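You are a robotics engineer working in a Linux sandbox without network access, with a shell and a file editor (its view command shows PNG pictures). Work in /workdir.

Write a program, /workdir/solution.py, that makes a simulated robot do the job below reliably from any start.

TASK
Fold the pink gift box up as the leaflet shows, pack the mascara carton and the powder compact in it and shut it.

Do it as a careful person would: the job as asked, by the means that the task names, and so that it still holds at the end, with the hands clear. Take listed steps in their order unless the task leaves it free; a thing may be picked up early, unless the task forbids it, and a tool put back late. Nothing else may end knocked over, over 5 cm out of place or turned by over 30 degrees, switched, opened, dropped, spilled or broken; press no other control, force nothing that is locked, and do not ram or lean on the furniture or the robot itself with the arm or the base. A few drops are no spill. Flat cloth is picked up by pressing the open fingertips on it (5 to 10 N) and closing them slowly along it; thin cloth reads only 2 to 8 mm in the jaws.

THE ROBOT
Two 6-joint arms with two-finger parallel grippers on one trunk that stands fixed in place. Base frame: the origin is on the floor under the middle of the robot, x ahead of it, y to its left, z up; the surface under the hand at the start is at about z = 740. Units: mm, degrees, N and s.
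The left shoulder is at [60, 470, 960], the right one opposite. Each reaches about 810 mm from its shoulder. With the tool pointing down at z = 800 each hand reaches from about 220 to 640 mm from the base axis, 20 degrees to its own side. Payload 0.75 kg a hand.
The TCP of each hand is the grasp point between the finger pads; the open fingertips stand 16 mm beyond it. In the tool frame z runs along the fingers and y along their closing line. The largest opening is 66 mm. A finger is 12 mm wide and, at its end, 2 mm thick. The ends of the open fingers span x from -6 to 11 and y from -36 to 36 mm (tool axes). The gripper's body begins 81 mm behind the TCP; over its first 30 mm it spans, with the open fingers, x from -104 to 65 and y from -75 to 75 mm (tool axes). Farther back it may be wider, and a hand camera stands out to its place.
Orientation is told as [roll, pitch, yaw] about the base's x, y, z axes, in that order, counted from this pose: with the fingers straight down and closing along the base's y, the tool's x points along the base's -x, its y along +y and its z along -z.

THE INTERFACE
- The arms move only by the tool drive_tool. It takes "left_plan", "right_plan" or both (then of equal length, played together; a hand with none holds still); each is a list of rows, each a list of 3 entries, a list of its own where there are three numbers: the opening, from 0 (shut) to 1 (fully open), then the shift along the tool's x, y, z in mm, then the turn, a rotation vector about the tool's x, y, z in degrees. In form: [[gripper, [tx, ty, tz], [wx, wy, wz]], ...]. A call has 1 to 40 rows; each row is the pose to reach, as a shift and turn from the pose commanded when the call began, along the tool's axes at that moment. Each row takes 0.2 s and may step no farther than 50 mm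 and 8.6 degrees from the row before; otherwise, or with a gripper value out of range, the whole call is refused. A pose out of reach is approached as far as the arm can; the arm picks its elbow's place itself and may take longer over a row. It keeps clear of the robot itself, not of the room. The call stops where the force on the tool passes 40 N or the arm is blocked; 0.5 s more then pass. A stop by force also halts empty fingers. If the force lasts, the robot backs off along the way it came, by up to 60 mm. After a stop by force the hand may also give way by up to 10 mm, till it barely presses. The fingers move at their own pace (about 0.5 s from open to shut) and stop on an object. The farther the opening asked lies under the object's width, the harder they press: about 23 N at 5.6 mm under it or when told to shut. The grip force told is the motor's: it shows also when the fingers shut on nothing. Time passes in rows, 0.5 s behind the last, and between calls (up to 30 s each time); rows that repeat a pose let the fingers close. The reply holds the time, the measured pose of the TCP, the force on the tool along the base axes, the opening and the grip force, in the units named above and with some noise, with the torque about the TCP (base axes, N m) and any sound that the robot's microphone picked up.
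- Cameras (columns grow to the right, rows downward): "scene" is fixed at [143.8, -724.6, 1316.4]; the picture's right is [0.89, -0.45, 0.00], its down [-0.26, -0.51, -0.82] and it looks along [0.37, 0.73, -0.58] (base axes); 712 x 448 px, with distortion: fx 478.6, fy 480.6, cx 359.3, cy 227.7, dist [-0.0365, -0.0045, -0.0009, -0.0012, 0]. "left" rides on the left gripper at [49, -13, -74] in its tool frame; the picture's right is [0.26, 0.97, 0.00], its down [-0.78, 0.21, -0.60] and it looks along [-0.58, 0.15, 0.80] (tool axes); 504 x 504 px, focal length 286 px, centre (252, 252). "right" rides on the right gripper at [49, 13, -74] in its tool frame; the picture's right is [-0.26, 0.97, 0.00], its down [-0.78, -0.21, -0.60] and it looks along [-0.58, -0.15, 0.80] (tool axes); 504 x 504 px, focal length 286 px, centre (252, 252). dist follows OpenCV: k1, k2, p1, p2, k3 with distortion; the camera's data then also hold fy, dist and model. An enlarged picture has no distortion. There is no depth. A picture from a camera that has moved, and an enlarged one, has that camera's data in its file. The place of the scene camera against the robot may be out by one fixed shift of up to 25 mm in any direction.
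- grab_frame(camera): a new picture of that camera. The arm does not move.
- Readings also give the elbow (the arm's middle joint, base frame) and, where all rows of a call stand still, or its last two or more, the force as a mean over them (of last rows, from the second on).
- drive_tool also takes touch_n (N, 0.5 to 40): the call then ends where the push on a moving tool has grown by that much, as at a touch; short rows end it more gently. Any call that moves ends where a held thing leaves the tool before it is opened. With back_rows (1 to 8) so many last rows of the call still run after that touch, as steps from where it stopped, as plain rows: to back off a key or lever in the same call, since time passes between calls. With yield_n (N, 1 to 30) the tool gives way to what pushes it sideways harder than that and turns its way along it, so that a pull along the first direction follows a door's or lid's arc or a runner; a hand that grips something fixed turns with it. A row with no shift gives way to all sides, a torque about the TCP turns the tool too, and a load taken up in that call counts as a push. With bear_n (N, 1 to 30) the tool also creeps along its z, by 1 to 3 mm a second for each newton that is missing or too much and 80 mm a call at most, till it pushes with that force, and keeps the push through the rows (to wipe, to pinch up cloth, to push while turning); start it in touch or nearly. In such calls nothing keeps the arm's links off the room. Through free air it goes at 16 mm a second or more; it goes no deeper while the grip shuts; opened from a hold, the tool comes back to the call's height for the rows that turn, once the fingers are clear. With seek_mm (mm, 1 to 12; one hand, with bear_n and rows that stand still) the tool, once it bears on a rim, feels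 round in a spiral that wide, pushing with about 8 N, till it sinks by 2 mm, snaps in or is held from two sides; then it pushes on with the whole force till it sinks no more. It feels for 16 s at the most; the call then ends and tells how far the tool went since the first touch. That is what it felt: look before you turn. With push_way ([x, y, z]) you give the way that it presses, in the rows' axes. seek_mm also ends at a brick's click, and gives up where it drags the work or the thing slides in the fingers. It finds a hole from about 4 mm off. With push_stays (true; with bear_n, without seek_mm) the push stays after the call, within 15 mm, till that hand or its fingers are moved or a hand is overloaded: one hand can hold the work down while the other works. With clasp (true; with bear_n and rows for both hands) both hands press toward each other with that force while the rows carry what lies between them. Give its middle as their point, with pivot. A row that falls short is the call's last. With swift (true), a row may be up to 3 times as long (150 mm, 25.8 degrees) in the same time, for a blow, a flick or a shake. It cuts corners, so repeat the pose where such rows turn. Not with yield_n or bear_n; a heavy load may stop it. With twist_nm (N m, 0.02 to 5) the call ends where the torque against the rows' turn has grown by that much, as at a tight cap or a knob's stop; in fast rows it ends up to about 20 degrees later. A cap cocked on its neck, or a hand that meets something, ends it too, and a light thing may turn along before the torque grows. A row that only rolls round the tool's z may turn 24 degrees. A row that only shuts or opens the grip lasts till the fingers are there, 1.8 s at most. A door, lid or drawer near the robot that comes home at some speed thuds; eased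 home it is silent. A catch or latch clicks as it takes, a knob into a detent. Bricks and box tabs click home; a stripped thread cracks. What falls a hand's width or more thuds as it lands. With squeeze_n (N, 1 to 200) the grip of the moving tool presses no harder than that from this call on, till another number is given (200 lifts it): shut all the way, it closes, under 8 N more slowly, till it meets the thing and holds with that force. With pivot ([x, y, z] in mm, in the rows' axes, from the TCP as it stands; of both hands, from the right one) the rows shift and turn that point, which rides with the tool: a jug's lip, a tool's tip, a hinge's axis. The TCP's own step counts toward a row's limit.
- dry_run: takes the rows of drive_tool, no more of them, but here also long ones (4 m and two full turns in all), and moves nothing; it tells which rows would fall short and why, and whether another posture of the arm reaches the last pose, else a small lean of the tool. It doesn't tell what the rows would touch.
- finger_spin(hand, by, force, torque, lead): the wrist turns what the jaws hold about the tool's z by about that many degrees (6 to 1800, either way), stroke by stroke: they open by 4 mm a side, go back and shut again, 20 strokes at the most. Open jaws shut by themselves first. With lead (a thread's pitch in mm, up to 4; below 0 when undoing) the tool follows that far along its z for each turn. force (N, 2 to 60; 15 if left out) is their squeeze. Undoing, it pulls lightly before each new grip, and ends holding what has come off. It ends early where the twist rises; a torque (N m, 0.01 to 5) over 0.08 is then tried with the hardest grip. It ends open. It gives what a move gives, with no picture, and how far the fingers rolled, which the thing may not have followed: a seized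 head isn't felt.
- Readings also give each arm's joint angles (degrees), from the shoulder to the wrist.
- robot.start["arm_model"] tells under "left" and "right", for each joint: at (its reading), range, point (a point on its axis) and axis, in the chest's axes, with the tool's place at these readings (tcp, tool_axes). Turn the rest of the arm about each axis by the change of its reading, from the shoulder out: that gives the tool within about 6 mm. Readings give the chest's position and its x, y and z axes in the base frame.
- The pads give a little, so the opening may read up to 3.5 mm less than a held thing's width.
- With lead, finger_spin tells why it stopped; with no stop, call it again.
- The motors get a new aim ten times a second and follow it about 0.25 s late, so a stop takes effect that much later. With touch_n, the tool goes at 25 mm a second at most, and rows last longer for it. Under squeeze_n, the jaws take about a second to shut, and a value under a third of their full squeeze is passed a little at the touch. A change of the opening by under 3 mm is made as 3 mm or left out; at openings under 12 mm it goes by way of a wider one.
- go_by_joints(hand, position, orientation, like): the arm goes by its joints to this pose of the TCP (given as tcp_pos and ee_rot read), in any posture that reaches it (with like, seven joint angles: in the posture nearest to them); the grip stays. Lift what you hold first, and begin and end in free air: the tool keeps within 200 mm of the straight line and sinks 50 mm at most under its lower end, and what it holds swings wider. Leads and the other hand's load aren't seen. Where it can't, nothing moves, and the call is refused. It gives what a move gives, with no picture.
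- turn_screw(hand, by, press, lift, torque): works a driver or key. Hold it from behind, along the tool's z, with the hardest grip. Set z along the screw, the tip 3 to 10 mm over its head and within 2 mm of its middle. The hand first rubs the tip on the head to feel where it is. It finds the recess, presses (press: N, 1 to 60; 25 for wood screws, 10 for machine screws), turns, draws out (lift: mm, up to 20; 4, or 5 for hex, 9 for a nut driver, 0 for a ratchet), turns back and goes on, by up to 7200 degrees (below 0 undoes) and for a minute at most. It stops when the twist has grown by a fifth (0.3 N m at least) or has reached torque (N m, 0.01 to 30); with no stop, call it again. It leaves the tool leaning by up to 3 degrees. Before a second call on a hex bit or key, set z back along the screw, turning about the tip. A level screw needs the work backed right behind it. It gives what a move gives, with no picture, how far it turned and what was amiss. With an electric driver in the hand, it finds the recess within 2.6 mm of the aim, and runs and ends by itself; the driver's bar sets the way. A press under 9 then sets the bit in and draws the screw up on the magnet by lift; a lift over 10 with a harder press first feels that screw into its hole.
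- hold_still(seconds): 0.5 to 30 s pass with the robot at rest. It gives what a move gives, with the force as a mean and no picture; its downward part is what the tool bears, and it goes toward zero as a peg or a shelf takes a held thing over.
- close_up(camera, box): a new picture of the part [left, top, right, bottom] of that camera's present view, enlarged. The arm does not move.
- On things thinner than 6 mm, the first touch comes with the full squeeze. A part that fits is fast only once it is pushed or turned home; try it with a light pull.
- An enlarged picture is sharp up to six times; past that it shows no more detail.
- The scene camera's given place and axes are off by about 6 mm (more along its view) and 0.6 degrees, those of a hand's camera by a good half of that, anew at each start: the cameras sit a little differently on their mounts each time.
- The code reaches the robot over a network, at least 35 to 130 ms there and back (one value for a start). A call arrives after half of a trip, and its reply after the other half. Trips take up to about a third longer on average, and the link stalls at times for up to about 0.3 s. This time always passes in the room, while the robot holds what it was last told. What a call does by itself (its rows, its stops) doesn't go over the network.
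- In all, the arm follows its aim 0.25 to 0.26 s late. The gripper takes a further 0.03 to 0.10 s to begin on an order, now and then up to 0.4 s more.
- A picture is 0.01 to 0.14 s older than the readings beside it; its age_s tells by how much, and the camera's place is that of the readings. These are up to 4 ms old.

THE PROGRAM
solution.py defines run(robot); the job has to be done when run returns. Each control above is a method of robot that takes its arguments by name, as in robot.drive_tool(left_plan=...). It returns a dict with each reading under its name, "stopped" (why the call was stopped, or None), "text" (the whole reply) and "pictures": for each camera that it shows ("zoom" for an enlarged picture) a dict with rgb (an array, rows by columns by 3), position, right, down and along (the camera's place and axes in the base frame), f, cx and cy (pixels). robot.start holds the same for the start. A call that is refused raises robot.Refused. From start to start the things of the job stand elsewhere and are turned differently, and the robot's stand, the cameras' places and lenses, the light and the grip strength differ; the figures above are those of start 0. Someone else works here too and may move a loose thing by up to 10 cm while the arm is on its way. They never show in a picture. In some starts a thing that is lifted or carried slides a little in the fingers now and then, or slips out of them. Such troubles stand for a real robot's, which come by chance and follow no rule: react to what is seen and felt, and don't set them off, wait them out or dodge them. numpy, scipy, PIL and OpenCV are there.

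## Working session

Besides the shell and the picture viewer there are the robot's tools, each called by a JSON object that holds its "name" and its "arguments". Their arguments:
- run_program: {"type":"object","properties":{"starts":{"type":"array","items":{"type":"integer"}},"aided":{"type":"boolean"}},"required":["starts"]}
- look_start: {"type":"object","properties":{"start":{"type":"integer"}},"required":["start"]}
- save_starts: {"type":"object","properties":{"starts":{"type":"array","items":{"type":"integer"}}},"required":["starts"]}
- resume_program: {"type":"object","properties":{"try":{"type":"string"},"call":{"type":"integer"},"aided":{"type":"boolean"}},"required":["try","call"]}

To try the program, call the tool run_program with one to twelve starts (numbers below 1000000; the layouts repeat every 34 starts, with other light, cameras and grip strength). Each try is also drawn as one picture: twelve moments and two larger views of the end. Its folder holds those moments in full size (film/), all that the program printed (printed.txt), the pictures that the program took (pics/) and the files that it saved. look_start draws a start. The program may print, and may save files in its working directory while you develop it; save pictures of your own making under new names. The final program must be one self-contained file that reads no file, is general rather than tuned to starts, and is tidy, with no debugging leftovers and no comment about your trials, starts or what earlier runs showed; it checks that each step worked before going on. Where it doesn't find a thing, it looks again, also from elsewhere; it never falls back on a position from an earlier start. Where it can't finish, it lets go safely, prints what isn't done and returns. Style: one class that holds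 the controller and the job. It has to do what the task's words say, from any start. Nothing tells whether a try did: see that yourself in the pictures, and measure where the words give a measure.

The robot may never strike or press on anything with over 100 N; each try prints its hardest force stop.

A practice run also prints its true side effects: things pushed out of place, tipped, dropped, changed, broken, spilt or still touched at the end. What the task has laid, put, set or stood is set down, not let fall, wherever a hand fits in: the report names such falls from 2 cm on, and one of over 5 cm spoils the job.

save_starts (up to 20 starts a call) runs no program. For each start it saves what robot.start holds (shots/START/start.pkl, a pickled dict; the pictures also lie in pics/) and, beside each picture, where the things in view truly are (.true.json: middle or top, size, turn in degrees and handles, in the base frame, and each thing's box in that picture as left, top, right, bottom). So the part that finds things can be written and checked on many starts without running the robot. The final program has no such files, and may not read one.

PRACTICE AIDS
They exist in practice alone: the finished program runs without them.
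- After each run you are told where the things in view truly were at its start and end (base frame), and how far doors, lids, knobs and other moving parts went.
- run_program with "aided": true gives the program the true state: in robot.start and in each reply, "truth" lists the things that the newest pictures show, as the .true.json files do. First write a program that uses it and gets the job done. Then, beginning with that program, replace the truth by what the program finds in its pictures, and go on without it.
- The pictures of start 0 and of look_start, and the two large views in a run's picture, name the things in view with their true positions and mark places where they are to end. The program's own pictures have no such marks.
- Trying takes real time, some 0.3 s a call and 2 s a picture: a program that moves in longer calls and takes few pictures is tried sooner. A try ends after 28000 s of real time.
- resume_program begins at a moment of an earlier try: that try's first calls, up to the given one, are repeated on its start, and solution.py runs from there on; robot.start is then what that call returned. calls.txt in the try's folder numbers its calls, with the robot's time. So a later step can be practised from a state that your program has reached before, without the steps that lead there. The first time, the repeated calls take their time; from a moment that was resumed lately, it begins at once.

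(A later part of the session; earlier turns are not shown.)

```bash
cd /workdir; ls -la . src dev; wc -l src/*.py dev/*.py; cat solution.py
```

```text
.:
total 52
drwxr-xr-x  8 agent agent 4096 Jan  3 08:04 .
drwxr-xr-x 22 root  root  4096 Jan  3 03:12 ..
drwxr-xr-x  3 agent agent 4096 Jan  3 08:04 dev
-rw-r--r--  1 agent agent  841 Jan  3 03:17 geo.py
-rw-r--r--  1 agent agent  499 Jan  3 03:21 mont.py
-rw-r--r--  1 agent agent  800 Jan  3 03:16 ov.py
drwxr-xr-x  2 agent agent 4096 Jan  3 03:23 pics
-rw-r--r--  1 agent agent  946 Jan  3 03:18 rect.py
drwxr-xr-x 39 agent agent 4096 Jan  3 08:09 runs
drwxr-xr-x 36 agent agent 4096 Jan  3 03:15 shots
-rw-r--r--  1 agent agent 1618 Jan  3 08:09 solution.py
drwxr-xr-x  2 agent agent 4096 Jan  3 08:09 src
drwxr-xr-x  3 agent agent 4096 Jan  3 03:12 start0

dev:
total 5040
drwxr-xr-x 3 agent agent    4096 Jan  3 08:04 .
drwxr-xr-x 8 agent agent    4096 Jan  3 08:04 ..
drwxr-xr-x 2 agent agent    4096 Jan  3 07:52 __pycache__
-rw-r--r-- 1 agent agent     780 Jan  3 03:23 a1.py
-rw-r--r-- 1 agent agent     960 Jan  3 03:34 a2.py
-rw-r--r-- 1 agent agent     982 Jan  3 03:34 a3.py
-rw-r--r-- 1 agent agent    2590 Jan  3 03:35 a4.py
-rw-r--r-- 1 agent agent    1853 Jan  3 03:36 a5.py
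-rw-r--r-- 1 agent agent    2267 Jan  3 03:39 a6.py
-rw-r--r-- 1 agent agent    2057 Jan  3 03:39 a7.py
-rw-r--r-- 1 agent agent    1163 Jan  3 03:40 a8.py
-rw-r--r-- 1 agent agent 5064787 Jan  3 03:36 cal.pkl
-rw-r--r-- 1 agent agent    1135 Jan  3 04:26 clear.py
-rw-r--r-- 1 agent agent    3878 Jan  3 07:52 harness.py
-rw-r--r-- 1 agent agent    2058 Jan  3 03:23 kin.py
-rw-r--r-- 1 agent agent     591 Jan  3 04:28 p1.py
-rw-r--r-- 1 agent agent     403 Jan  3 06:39 p2.py
-rw-r--r-- 1 agent agent     314 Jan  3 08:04 p3.py
-rw-r--r-- 1 agent agent    2031 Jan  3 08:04 plan.py
-rw-r--r-- 1 agent agent    1492 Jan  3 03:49 t1.py
-rw-r--r-- 1 agent agent     901 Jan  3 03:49 t2.py
-rw-r--r-- 1 agent agent    1324 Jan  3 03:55 t3.py
-rw-r--r-- 1 agent agent    1064 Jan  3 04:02 t4.py
-rw-r--r-- 1 agent agent    3295 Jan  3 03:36 vis0.py

src:
total 64
drwxr-xr-x 2 agent agent  4096 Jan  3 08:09 .
drwxr-xr-x 8 agent agent  4096 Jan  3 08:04 ..
-rw-r--r-- 1 agent agent  1019 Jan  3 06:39 00_head.py
-rw-r--r-- 1 agent agent   931 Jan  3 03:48 05_box.py
-rw-r--r-- 1 agent agent  1644 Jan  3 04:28 06_panels.py
-rw-r--r-- 1 agent agent  5501 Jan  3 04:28 10_geom.py
-rw-r--r-- 1 agent agent  8116 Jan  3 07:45 20_ctrl.py
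-rw-r--r-- 1 agent agent  7452 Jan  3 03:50 30_calib.py
-rw-r--r-- 1 agent agent  2025 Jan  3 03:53 35_survey.py
-rw-r--r-- 1 agent agent 14446 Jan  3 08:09 40_fold.py
   28 src/00_head.py
   12 src/05_box.py
   19 src/06_panels.py
  137 src/10_geom.py
  150 src/20_ctrl.py
  126 src/30_calib.py
   37 src/35_survey.py
  242 src/40_fold.py
   12 dev/a1.py
   21 dev/a2.py
   16 dev/a3.py
   42 dev/a4.py
   31 dev/a5.py
   38 dev/a6.py
   33 dev/a7.py
   15 dev/a8.py
   25 dev/clear.py
   61 dev/harness.py
   41 dev/kin.py
   12 dev/p1.py
    7 dev/p2.py
    5 dev/p3.py
   35 dev/plan.py
   23 dev/t1.py
   16 dev/t2.py
   26 dev/t3.py
   27 dev/t4.py
   48 dev/vis0.py
 1285 total
import sys; sys.path.insert(0,'/workdir/dev')
from harness import *
def run(robot):
    j=Dev.resume(robot,'/workdir/runs/033_start31/mark_slid.pkl'); h='left'
    j.seat_tabs(h)
    j.take_front(h)
    for n in('far','near'): j.fold_ear('right',n+' back ear',(-90,-22,0),154)
    j.go('right',j.put((0,300,90),(-90,-22,0)),66); j.grip(h,34)
    for name,sg in(('far wing',-1),('near wing',1)):
        j.hold('left',(-sg*35,146),(90,-24,0),66,25)
        for k in range(3):
            j.lift('right',name,(sg*123.3,198)); j.truth('right'); j.report('right','lifted')
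            if j.angles[name]>5: break
        j.push_over('right',name,(sg*123.3,198),168,5,(0,-25,0))
        j.go('right',j.put((0,300,90),(-90,-22,0)),66); j.leave('left')
    j.hold('left',(0,146),(90,-24,0),66,25)
    for k in range(3):
        j.lift('right','flap',(0,290)); j.truth('right'); j.report('right','lifted')
        if j.angles['flap']>5: break
    j.push_over('right','flap',(0,290),115,5,(0,0,25))
    j.go('right',j.put((0,300,90),(-90,-22,0)),66); j.leave('left'); j.report('right','flap')
    j.mark('flap')
    for n,w,spot,hd,c in(('mascara carton',36,(0,31),0,(551,197,101)),('powder compact',56,(0,-20),90,(409,224,150))):
        j.pack(h,j.off@on_table(*c),w,spot,hd)
    j.zoom(j.box[:3,3])
    j.take_front(h); j.move(h,pose((0,-10-j.box[1,3],1))@j.arms[h].aim,step=8); j.report(h,'front')
    j.mark('packed')
    j.raise_lid('right')
    j.grip('left',34); j.report('left','open')
    j.mark('raised')
    j.close_lid('right','left')
    j.robot.hold_still(seconds=10); j.report('left','later')
    j.mark('shut')
```

```bash
cd /workdir; cat src/00_head.py src/05_box.py src/06_panels.py src/10_geom.py
```

```text
"""Folds the pink gift box as its leaflet shows, packs the mascara carton and the compact, and shuts it.

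Units are mm, degrees and N. Poses are 4 x 4 matrices. The box frame has its origin on the table under
the middle of the box's floor, x toward the right side wall, y toward the lid and z up.
"""
import re
from types import SimpleNamespace

import cv2
import numpy as np
from scipy.optimize import least_squares
from scipy.spatial.transform import Rotation

X, Y, Z = np.eye(3)
DOWN = np.diag([-1.0, 1.0, -1.0])
HANDS = ("left", "right")
SIDE = {"left": 1, "right": -1}
TABLE = 740.0

# The arm: its six driven joints among the seven that are read, and its gripper.
JOINTS = [0, 1, 3, 4, 5, 6]
OPEN = 66.0
TIP = np.array([3.3, 0.0, 16.0])
FINGER_EDGES = np.array([[(13.8, 44.1, -10.0), (8.5, 33.5, 16.0)],
                         [(8.5, 33.0, 16.0), (-1.8, 33.0, 16.0)],
                         [(-1.8, 33.0, 16.0), (-11.4, 35.3, -15.9)]])
STIFFNESS = np.array([3.0, 4.2, 4.6, 1.2, 3.0, 0.3])  # N m per degree

# The blank, lying flat: the right half of its outline, and the slot in that half of the floor.
BOARD = 3.0
HALF_OUTLINE = [(0, -181.4), (27.7, -181.4), (29.3, -184.4), (60.5, -184.4), (62, -181.4), (75.7, -181.4),
                (78.9, -122), (82.9, -122), (82.9, -72), (81.5, -66.5), (81.5, -63.3), (84.6, -63.3),
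                (84.6, -122.9), (124.6, -122.9), (134.5, -103), (134.5, -63.3), (136.4, -63.3), (136.4, 63.3),
                (134.5, 63.3), (134.5, 103), (124.6, 122.9), (84.6, 122.9), (84.6, 63.6), (81.4, 63.6),
                (81.4, 121.7), (77.3, 121.7), (77.3, 127.5), (85, 129.1), (95, 135.2), (105, 146.2),
                (114.7, 161.6), (123.3, 178), (123.3, 218.6), (77.1, 236.5), (77.1, 243.5), (71.8, 243.5),
                (60, 290), (0, 290)]
OUTLINE = np.array(HALF_OUTLINE + [(-x, y) for x, y in HALF_OUTLINE[-2:0:-1]])
SLOT = np.array([(26.2, -62), (26.2, -57.5), (62.8, -57.5), (62.8, -62)])


# Its panels: the panel each hangs on, a point on the crease, the way from there to the free edge, and the outline.
SIDE_SHAPE = [(81.5, -63.3), (136.4, -63.3), (136.4, 63.3), (81.5, 63.3)]
EAR_SHAPE = [(84.6, 63.3), (134.5, 63.3), (134.5, 103), (124.6, 122.9), (84.6, 122.9)]
WING_SHAPE = [(76.8, 127.5), (85, 129.1), (95, 135.2), (105, 146.2), (123.3, 178), (123.3, 218.6), (76.8, 236.5)]
PANELS = {
    "floor": (None, (0, 0), (0, 1), [(-81.5, -66.6), (81.5, -66.6), (81.5, 66.6), (-81.5, 66.6)]),
    "front wall": ("floor", (0, -66.6), (0, -1), [(-82.9, -121.6), (82.9, -121.6), (82.9, -66.6), (-82.9, -66.6)]),
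    "wall top": ("front wall", (0, -121.6), (0, -1), [(-78.6, -128.4), (78.6, -128.4), (78.9, -121.6), (-78.9, -121.6)]),
    "inner wall": ("wall top", (0, -128.4), (0, -1), [(-75.7, -181.4), (75.7, -181.4), (78.6, -128.4), (-78.6, -128.4)]),
    "back wall": ("floor", (0, 66.6), (0, 1), [(-81.4, 66.6), (81.4, 66.6), (81.4, 121.5), (-81.4, 121.5)]),
    "lid": ("back wall", (0, 121.5), (0, 1), [(-76.8, 121.5), (76.8, 121.5), (76.8, 244.5), (-76.8, 244.5)]),
    "flap": ("lid", (0, 244.5), (0, 1), [(-71.8, 244.5), (71.8, 244.5), (60, 290), (-60, 290)]),
}
for name, sign in (("near", 1), ("far", -1)):
    PANELS[f"{name} side"] = ("floor", (sign * 81.5, 0), (sign, 0), np.multiply(SIDE_SHAPE, (sign, 1)))
    PANELS[f"{name} front ear"] = (f"{name} side", (0, -63.3), (0, -1), np.multiply(EAR_SHAPE, (sign, -1)))
    PANELS[f"{name} back ear"] = (f"{name} side", (0, 63.3), (0, 1), np.multiply(EAR_SHAPE, (sign, 1)))
    PANELS[f"{name} wing"] = ("lid", (sign * 76.8, 0), (sign, 0), np.multiply(WING_SHAPE, (sign, 1)))

def unit(v):
    return np.asarray(v, float) / np.linalg.norm(v)


def turn(axis, degrees):
    return Rotation.from_rotvec(unit(axis) * np.radians(degrees)).as_matrix()


def pose(position=(0, 0, 0), rotation=np.eye(3)):
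    matrix = np.eye(4)
    matrix[:3, :3], matrix[:3, 3] = rotation, position
    return matrix


def inverse(matrix):
    return pose(-matrix[:3, :3].T @ matrix[:3, 3], matrix[:3, :3].T)


def carry(matrix, points):
    return np.asarray(points, float) @ matrix[:3, :3].T + matrix[:3, 3]


def rotation_vector(matrix):
    return Rotation.from_matrix(matrix[:3, :3]).as_rotvec(degrees=True)


def nudge(shift_and_turn):
    return pose(shift_and_turn[:3], Rotation.from_rotvec(shift_and_turn[3:6], degrees=True).as_matrix())


def about(point, axis, degrees):
    rotation = turn(axis, degrees)
    return pose(np.asarray(point, float) - rotation @ point, rotation)


def placed(point, rotation, part=TIP):
    """The tool pose that has this rotation and puts the given part of the tool on the point."""
    return pose(np.asarray(point, float) - rotation @ part, rotation)


def blend(first, last, share, part=TIP):
    rotation = first[:3, :3] @ Rotation.from_rotvec(share * rotation_vector(inverse(first) @ last),
                                                    degrees=True).as_matrix()
    return placed((1 - share) * carry(first, part) + share * carry(last, part), rotation, part)


def on_table(x, y, yaw):
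    return pose((x, y, TABLE), turn(Z, yaw))


def heading(matrix):
    return np.degrees(np.arctan2(matrix[1, 0], matrix[0, 0]))


def wrapped(degrees):
    return (degrees + 180) % 360 - 180


def softened(errors, scale):
    """Errors shrunk beyond the scale, so that a least-squares fit isn't led by stray ones."""
    return errors / (1 + (errors / scale) ** 2) ** 0.3


def make_chain(model, chest):
    axes = np.array([unit(model["axis"][j]) for j in JOINTS])
    cross = np.array([np.cross(np.eye(3), axis) for axis in axes])
    tool = pose(np.add(model["tcp"], chest), Rotation.from_matrix(np.transpose(model["tool_axes"])).as_matrix())
    return SimpleNamespace(at=np.array(model["at"])[JOINTS], range=np.array(model["range"])[JOINTS], axes=axes,
                           points=np.array(model["point"])[JOINTS] + chest, cross=cross, tool=tool)


def forward(chain, joints):
    """The tool's pose, and a point on each joint's axis with that axis."""
    angles = np.radians(joints - chain.at)[:, None, None]
    turns = np.eye(3) + np.sin(angles) * chain.cross + (1 - np.cos(angles)) * (chain.cross @ chain.cross)
    rotation, shift, points, axes = np.eye(3), np.zeros(3), np.empty((6, 3)), np.empty((6, 3))
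    for j in range(6):
        points[j], axes[j] = rotation @ chain.points[j] + shift, rotation @ chain.axes[j]
        rotation = rotation @ turns[j]
        shift = points[j] - rotation @ chain.points[j]
    return pose(shift, rotation) @ chain.tool, points, axes


def solve(chain, target, joints):
    """Joint angles near the given ones that reach the target, and by how much they miss it."""
    for _ in range(40):
        tool, points, axes = forward(chain, joints)
        error = np.r_[target[:3, 3] - tool[:3, 3], 3 * rotation_vector(target[:3, :3] @ tool[:3, :3].T)]
        if np.linalg.norm(error) < 0.02:
            break
        jacobian = np.vstack([np.radians(np.cross(axes, tool[:3, 3] - points).T), 3 * axes.T])
        step = np.linalg.solve(jacobian.T @ jacobian + 0.01 * np.eye(6), jacobian.T @ error)
        joints = np.clip(joints + step / max(1, np.abs(step).max() / 20), *chain.range.T)
    return joints, np.linalg.norm(error)


def camera_pose(picture):
    axes = np.transpose([picture["right"], picture["down"], picture["along"]])
    return pose(picture["position"], Rotation.from_matrix(axes).as_matrix())


def project(picture, camera, points):
    """Pixel places of room points; those behind the camera come out far outside the picture."""
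    local = carry(inverse(camera), points)
    depth = np.maximum(local[..., 2], 1.0)
    x, y = local[..., 0] / depth, local[..., 1] / depth
    if "dist" in picture:
        k1, k2, p1, p2, k3 = picture["dist"]
        r = np.minimum(x * x + y * y, 1.5)
        scale = 1 + r * (k1 + r * (k2 + r * k3))
        x, y = x * scale + 2 * p1 * x * y + p2 * (r + 2 * x * x), y * scale + p1 * (r + 2 * y * y) + 2 * p2 * x * y
    return np.stack([picture["f"] * x + picture["cx"] - 0.5,
                     picture.get("fy", picture["f"]) * y + picture["cy"] - 0.5], -1)


def sample(image, pixels):
    pixels = np.clip(pixels, -9, 9999).astype(np.float32)
    return cv2.remap(image, pixels[..., 0], pixels[..., 1], cv2.INTER_LINEAR,
                     borderMode=cv2.BORDER_CONSTANT, borderValue=(np.nan,) * 4)



def folded(name, angles):
    """Takes points of a panel from the flat blank to their places in the box frame."""
    parent, crease, outward, _ = PANELS[name]
    if parent is None:
        return np.eye(4)
    return folded(parent, angles) @ about((*crease, BOARD / 2), np.cross((*outward, 0), Z), angles[name])


def finger_points(opening):
    """Points along the long edges of both fingers, in the tool's axes."""
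    back = np.arange(0, 80, 2.0)
    thickness = np.interp(back, (0, 30, 50, 76), (1.5, 13, 21, 27))
    return np.concatenate([np.column_stack([x, side * (opening / 2 + y), TIP[2] - back]) for side in (1, -1)
                           for x in (-1.8 - 0.3 * back, 8.5 + 0.23 * back) for y in (0.07 * back, thickness)])
```

```bash
cd /workdir; cat src/20_ctrl.py src/30_calib.py src/35_survey.py
```

```text
class GiftBoxJob:
    """The controller of both arms and the job that they do."""

    class Stuck(Exception):
        """A step can't be completed."""

    def __init__(self, robot):
        self.robot = robot
        self.reply = robot.start
        self.arms = {}
        for hand in HANDS:
            chain = make_chain(robot.start["arm_model"][hand], robot.start["chest position"])
            mount = inverse(self.read_pose(hand)) @ camera_pose(robot.start["pictures"][hand])
            self.arms[hand] = SimpleNamespace(
                chain=chain, mount=mount, offsets=np.zeros(6), shift=np.zeros(3), command=self.read_pose(hand),
                aim=None, adrift=True, joints=chain.at, sliding=np.zeros(6), trim=np.zeros(6), strain=np.zeros(6), opening=OPEN, push=np.zeros(3))

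    # ---------------------------------------------------------------- where the hands are

    def read_pose(self, hand):
        rotation = Rotation.from_euler("xyz", self.reply[f"{hand}_ee_rot"], degrees=True).as_matrix()
        return pose(self.reply[f"{hand}_tcp_pos"], rotation @ DOWN)

    def read_joints(self, hand):
        rough = np.array(self.reply[f"{hand}_joint angles"])[JOINTS]
        return solve(self.arms[hand].chain, self.read_pose(hand), rough)[0]

    def tool_at(self, hand, joints):
        arm = self.arms[hand]
        return pose(arm.shift) @ forward(arm.chain, joints + arm.offsets)[0]

    def tool(self, hand):
        """The tool's pose in the room, from the readings and the arm's calibration."""
        return self.tool_at(hand, self.read_joints(hand))

    def joints_for(self, hand, target, near):
        arm = self.arms[hand]
        joints, miss = solve(arm.chain, pose(-arm.shift) @ target, near + arm.offsets)
        return joints - arm.offsets, miss

    # ---------------------------------------------------------------- moving

    def anchor(self, hand):
        """Gives the arm an absolute command in free air, so that later relative rows can be reckoned from it."""
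        arm = self.arms[hand]
        arm.joints = self.read_joints(hand)
        arm.command = forward(arm.chain, arm.joints + self.lead(arm, arm.joints))[0]
        angles = Rotation.from_matrix(arm.command[:3, :3] @ DOWN).as_euler("xyz", degrees=True)
        self.reply = self.robot.go_by_joints(hand=hand, position=arm.command[:3, 3].tolist(),
                                             orientation=angles.tolist())
        arm.aim, arm.adrift = self.tool_at(hand, arm.joints), False

    @staticmethod
    def lead(arm, joints):
        """How far each joint's command has to lie ahead of the joint, for its sag and its friction."""
        points = forward(arm.chain, joints)[1]
        reach = np.linalg.norm((points[4] - points[1])[:2]) / 100
        sag = np.array([0, 0.3 - 0.38 * reach, -0.3, 0, 0, 0])
        friction = np.array([0.2, 0.3 + 0.18 * reach, 0.45, 0.2, 0.26, 0.22])
        return sag + friction * arm.sliding + arm.trim

    def row(self, hand, start, target, opening, push):
        """One row for drive_tool that brings the tool to the target, relative to the command `start`."""
        arm = self.arms[hand]
        joints, miss = self.joints_for(hand, target, arm.joints)
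        if miss > 3:
            raise self.Stuck(f"the {hand} hand can't reach {np.round(target[:3, 3])}")
        tool, points, axes = forward(arm.chain, joints)
        strain = np.cross(axes, carry(tool, TIP) - points) @ push / 1000 / STIFFNESS
        step = joints + strain - arm.joints - arm.strain
        arm.sliding = arm.sliding + (np.sign(step) - arm.sliding) * np.minimum(1, np.abs(step) / 0.08)
        arm.joints, arm.strain, arm.aim, arm.opening, arm.push = joints, strain, target, opening, push
        command = forward(arm.chain, joints + strain + self.lead(arm, joints))[0]
        change = inverse(arm.command) @ command
        excess = max(np.linalg.norm(change[:3, 3]) / 49, np.linalg.norm(rotation_vector(change)) / 8.4)
        arm.command = blend(arm.command, command, 1 / excess, np.zeros(3)) if excess > 1 else command
        relative = inverse(start) @ arm.command
        return [float(np.clip(opening / OPEN, 0, 1)), relative[:3, 3].tolist(), rotation_vector(relative).tolist()]

    def play(self, paths, **options):
        """Plays lists of (pose, opening, push), one for each hand, together; a short list waits at its end."""
        first, length = 0, max(len(path) for path in paths.values())
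        while first < length:
            plans, last = {}, min(first + 40, length)
            for hand, path in paths.items():
                start = self.arms[hand].command
                plans[f"{hand}_plan"] = [self.row(hand, start, *path[min(k, len(path) - 1)]) for k in range(first, last)]
            self.reply = self.robot.drive_tool(**plans, **options)
            stopped = self.reply["stopped"]
            if stopped:
                resting = {hand: [(arm.aim, arm.opening, arm.push)] for hand, arm in self.arms.items()
                           if hand not in paths and arm.push.any()}
                for hand in HANDS:
                    self.adopt(hand)
                if "left the tool" not in stopped:
                    return False
                last, paths = first + int(re.search(r"row (\d+)", stopped)[1]) - 1, {**paths, **resting}
            first = last
        return True

    def adopt(self, hand):
        """After a stop the robot holds each arm where it is, and counts further rows from there."""
        arm = self.arms[hand]
        arm.joints, arm.aim, arm.adrift = self.read_joints(hand), self.tool(hand), True
        arm.strain, arm.push, arm.sliding = np.zeros(6), np.zeros(3), np.zeros(6)
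        arm.command = forward(arm.chain, arm.joints + self.lead(arm, arm.joints))[0]

    def path(self, hand, poses, step=25.0, opening=None, push=(0, 0, 0)):
        """Rows through the poses, with the fingertips on straight lines, in steps of at most `step` mm."""
        arm = self.arms[hand]
        opening = arm.opening if opening is None else opening
        rows, last = [], arm.aim
        for target in poses:
            distance = np.linalg.norm(carry(target, TIP) - carry(last, TIP))
            angle = np.linalg.norm(rotation_vector(inverse(last) @ target))
            count = max(1, int(np.ceil(max(distance / step, angle / min(6.0, step)) - 0.01)))
            rows += [(blend(last, target, k / count), opening, push) for k in range(1, count + 1)]
            last = target
        return rows

    def reaches(self, hand, target, near=None):
        """The joint angles for a pose that the arm reaches with some room to spare, else None."""
        arm = self.arms[hand]
        joints, miss = self.joints_for(hand, target, arm.joints if near is None else near)
        _, points, _ = forward(arm.chain, joints + arm.offsets)
        room = np.minimum(joints - arm.chain.range[:, 0], arm.chain.range[:, 1] - joints).min()
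        stretched = np.linalg.norm(points[4] - points[1]) > 592
        return joints if miss < 0.5 and room > 4 and not stretched and abs(joints[4]) > 10 else None

    def swing(self, hand, target, opening=None):
        """Rows that take the tool to the target through free air, joint by joint."""
        arm = self.arms[hand]
        joints = self.reaches(hand, target)
        if joints is None:
            raise self.Stuck(f"the {hand} hand can't reach {np.round(target[:3, 3])}")
        poses = [self.tool_at(hand, arm.joints + share * (joints - arm.joints)) for share in np.linspace(0.25, 1, 4)]
        return self.path(hand, poses, 35.0, opening)

    def move(self, hand, *poses, step=25.0, opening=None, push=(0, 0, 0), **options):
        return self.play({hand: self.path(hand, poses, step, opening, push)}, **options)

    def grip(self, hand, opening, **options):
        arm = self.arms[hand]
        return self.play({hand: [(arm.aim, opening, arm.push)] * 3}, **options)

    def error(self, hand, part=TIP):
        """How far a part of the tool is from where it is meant to be."""
        return carry(self.tool(hand), part) - carry(self.arms[hand].aim, part)

    # ---------------------------------------------------------------- seeing

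    def shoot(self, camera):
        """A new picture, with the camera's pose in the room as far as it is known."""
        picture = dict(self.robot.grab_frame(camera=camera)["pictures"][camera])
        if camera in HANDS:
            picture["joints"] = self.read_joints(camera)
            picture["pose"] = self.tool(camera) @ self.arms[camera].mount
        else:
            picture["pose"] = camera_pose(picture)
        return picture

    @staticmethod
    def edge_offsets(image, pixels, normals, radius, width=0.75):
        """Where, along each normal, the image falls most steeply: offsets in pixels and the height of the fall."""
        gap = int(round(8 * width))
        steps = np.arange(-radius - width, radius + width + 0.01, 0.25)
        profile = sample(image, pixels[:, None] + normals[:, None] * steps[None, :, None])
        fall = profile[:, :-gap] - profile[:, gap:]
        steps = (steps[:-gap] + steps[gap:]) / 2
        whole = np.isfinite(fall).all(1) if radius < 5 else np.isfinite(fall).any(1)
        fall = np.nan_to_num(fall)
        best = (fall * np.exp(-0.5 * (steps / (1.5 * radius)) ** 2)).argmax(1)
        height = fall[np.arange(len(best)), best]
        weights = np.clip(fall - 0.6 * height[:, None], 0, None) * (np.abs(steps - steps[best][:, None]) < 2) + 1e-9
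        inside = (best > 0) & (best < len(steps) - 1)
        return (weights * steps).sum(1) / weights.sum(1), height * (whole & inside)

    @staticmethod
    def picture_normals(picture, camera, points, tangents, outward):
        pixels = project(picture, camera, points)
        along = project(picture, camera, points + tangents) - pixels
        normals = along[:, ::-1] * (1, -1) / (np.linalg.norm(along, axis=1, keepdims=True) + 1e-9)
        return pixels, normals * np.sign(((project(picture, camera, points + outward) - pixels) * normals).sum(1))[:, None]

    def fit_mount(self, hand, pictures):
        """Finds how the hand's camera sits on its mount from the edges of the open fingers."""
        arm = self.arms[hand]
        image = -np.max([p["rgb"][..., 0] for p in pictures], axis=0).astype(np.float32)
        image = -np.log(30 - cv2.GaussianBlur(image, (0, 0), 0.7))
        points, tangents, outward = [], [], []
        for mirror in ((1, 1, 1), (1, -1, 1)):
            for (a, b), away in zip(FINGER_EDGES * mirror, (X, Z, -X)):
                points += [a + share * (b - a) for share in np.linspace(0.15, 0.85, 14)]
                tangents += [unit(b - a)] * 14
                outward += [away] * 14
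        points, tangents, outward = np.array(points), np.array(tangents), np.array(outward)
        change = np.zeros(6)
        for radius in (24, 12, 6, 3):
            pixels, normals = self.picture_normals(pictures[0], arm.mount @ nudge(change), points, tangents, outward)
            offsets, height = self.edge_offsets(image if radius > 3 else -np.exp(-image), pixels, normals, radius, 1.0)
            found, good = pixels + normals * offsets[:, None], height > 0.15

            def misfit(x):
                error = ((project(pictures[0], arm.mount @ nudge(x), points) - found) * normals).sum(1)
                return np.r_[softened(error[good], radius / 6), x[:3] / 8, x[3:] * 3]
            change = least_squares(misfit, change).x
        error = np.median(np.abs(misfit(change)))
        arm.mount = arm.mount @ nudge(change)
        return error

    @staticmethod
    def outline_points(spacing=3.0):
        """Points along the flat blank's cut edges, with their tangents and outward directions."""
        points, tangents = [], []
        for polygon in (OUTLINE, SLOT, SLOT[::-1] * (-1, 1)):
            for a, b in zip(polygon, np.roll(polygon, -1, 0)):
                count = int(np.linalg.norm(b - a) / spacing)
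                points += [(*(a + (b - a) * (k + 0.5) / count), BOARD) for k in range(count)]
                tangents += [(*unit(b - a), 0)] * count
        return np.array(points), np.array(tangents), np.cross(tangents, Z)

    @staticmethod
    def colour_maps(picture):
        """How pink and how blue each pixel is; the robot's own dark parts are blanked out."""
        smooth = cv2.GaussianBlur(picture["rgb"].astype(np.float32), (0, 0), 0.7)
        logs = np.log(smooth + 8)
        pink, blue = logs[..., 0] + logs[..., 2] - 2 * logs[..., 1], smooth[..., 2].copy()
        dark = (smooth[..., 0] < 0.42 * np.percentile(smooth[..., 0], 85)).astype(np.uint8)
        dark = cv2.dilate(cv2.morphologyEx(dark, cv2.MORPH_OPEN, np.ones((11, 11))), np.ones((7, 7))) > 0
        pink[dark], blue[dark] = np.nan, np.nan
        return pink, blue

    def match_blank(self, picture, box, radii=(35, 25, 15, 9, 6, 4, 3, 2.5)):
        """Moves the camera's pose till the flat blank's outline lies on the picture; returns the edges found."""
        points, tangents, outward = self.outline_points()
        pink, blue = self.colour_maps(picture)
        camera = inverse(box) @ picture["pose"]
        for radius in radii:
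            pixels, normals = self.picture_normals(picture, camera, points, tangents, outward)
            offsets, height = (self.edge_offsets(pink, pixels, normals, radius, 1.0) if radius > 5 else
                               self.edge_offsets(blue, pixels, normals, radius))
            good = height > (0.15 if radius > 5 else 14)
            if good.sum() < 60:
                return None
            edges = SimpleNamespace(points=points[good], normals=normals[good], picture=picture,
                                    found=(pixels + normals * offsets[:, None])[good])
            fit = least_squares(lambda x: np.r_[self.edge_misfit(edges, camera @ nudge(x)), x * 0.05], np.zeros(6),
                                loss="cauchy", f_scale=radius / 6)
            camera = camera @ nudge(fit.x)
        edges.camera = camera
        return edges if (np.abs(self.edge_misfit(edges, camera)) < 0.8).mean() > 0.7 else None

    @staticmethod
    def edge_misfit(edges, camera):
        return ((project(edges.picture, camera, edges.points) - edges.found) * edges.normals).sum(1)

    def fit_arms(self, views):
        """Fits the arms' joint offsets and base shifts, and the blank's place, to the hands' views of the blank."""
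        guess, mounts = self.box, {hand: self.arms[hand].mount for hand in HANDS}
        spread = np.r_[50, 50, 10, np.tile([1, 0.5, 0.5, 3, 3, 3, 1.5, 1, 1.5, 0.3, 0.3, 0.3, 0.3, 0.3, 0.3], 2)]

        def misfit(x, scale):
            for k, hand in enumerate(HANDS):
                arm, part = self.arms[hand], x[3 + 15 * k:18 + 15 * k]
                arm.offsets, arm.shift = part[:6], part[6:9]
                arm.mount = pose(TIP) @ nudge(part[9:]) @ pose(-TIP) @ mounts[hand]
            self.box = guess @ nudge(np.r_[x[:2], 0, 0, 0, x[2]])
            errors = [self.edge_misfit(edges, inverse(self.box) @ self.tool_at(hand, edges.picture["joints"])
                                       @ self.arms[hand].mount) for hand, edges in views]
            return np.r_[0.5 * softened(np.concatenate(errors), scale), x / spread]
        x = np.r_[0, 0, 0, np.concatenate([np.r_[self.arms[h].offsets, self.arms[h].shift, [0] * 6] for h in HANDS])]
        for scale in (10.0, 0.8):
            x = least_squares(misfit, x, x_scale=spread, max_nfev=12, args=(scale,)).x
        return 2 * np.median(np.abs(misfit(x, 10.0)))

    def viewpoint(self, hand, target, yaw, lean, distance):
        """The tool pose whose camera sees the target above the fingertips; the tool leans toward its shoulder."""
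        rotation = turn(X, -SIDE[hand] * lean[0]) @ turn(Y, lean[1]) @ turn(Z, yaw) @ DOWN
        mount = self.arms[hand].mount
        sight = unit(mount[:3, :3] @ (0, -0.35, 1))
        return placed(target, rotation, mount[:3, 3] + distance * sight)

    def rest(self, hand):
        return placed((300, SIDE[hand] * 330, 930), DOWN)

    def calibrate(self):
        """Shows the flat blank to each hand's camera from several sides and fits the arms to what they see."""
        views = []
        for hand in HANDS:
            side = SIDE[hand]
            pictures = []
            for place, yaw, lean, distance in (((0, 40), 0, (10, 0), 330), ((0, 30), -70, (15, 10), 270),
                                               ((20, -20), -30, (35, -15), 250), ((-30, 0), 20, (0, 15), 250),
                                               ((0, -20), 75, (25, 0), 270)):
                target = self.box[:3, 3] + (place[0], side * place[1], 0)
                for extra in range(0, 45, 5):
                    view = self.viewpoint(hand, target, side * yaw, np.add(lean, (extra, -extra / 2)), distance)
                    if self.reaches(hand, view) is not None:
                        self.play({hand: self.swing(hand, view)})
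                        pictures.append(self.shoot(hand))
                        break
            self.play({hand: self.swing(hand, self.rest(hand))})
            self.fit_mount(hand, pictures)
            for picture in pictures:
                picture["pose"] = self.tool_at(hand, picture["joints"]) @ self.arms[hand].mount
                edges = self.match_blank(picture, self.box)
                if edges:
                    views.append((hand, edges))
        print(len(views), self.fit_arms(views))
        for hand in HANDS:
            self.arms[hand].aim = self.tool_at(hand, self.arms[hand].joints)
```

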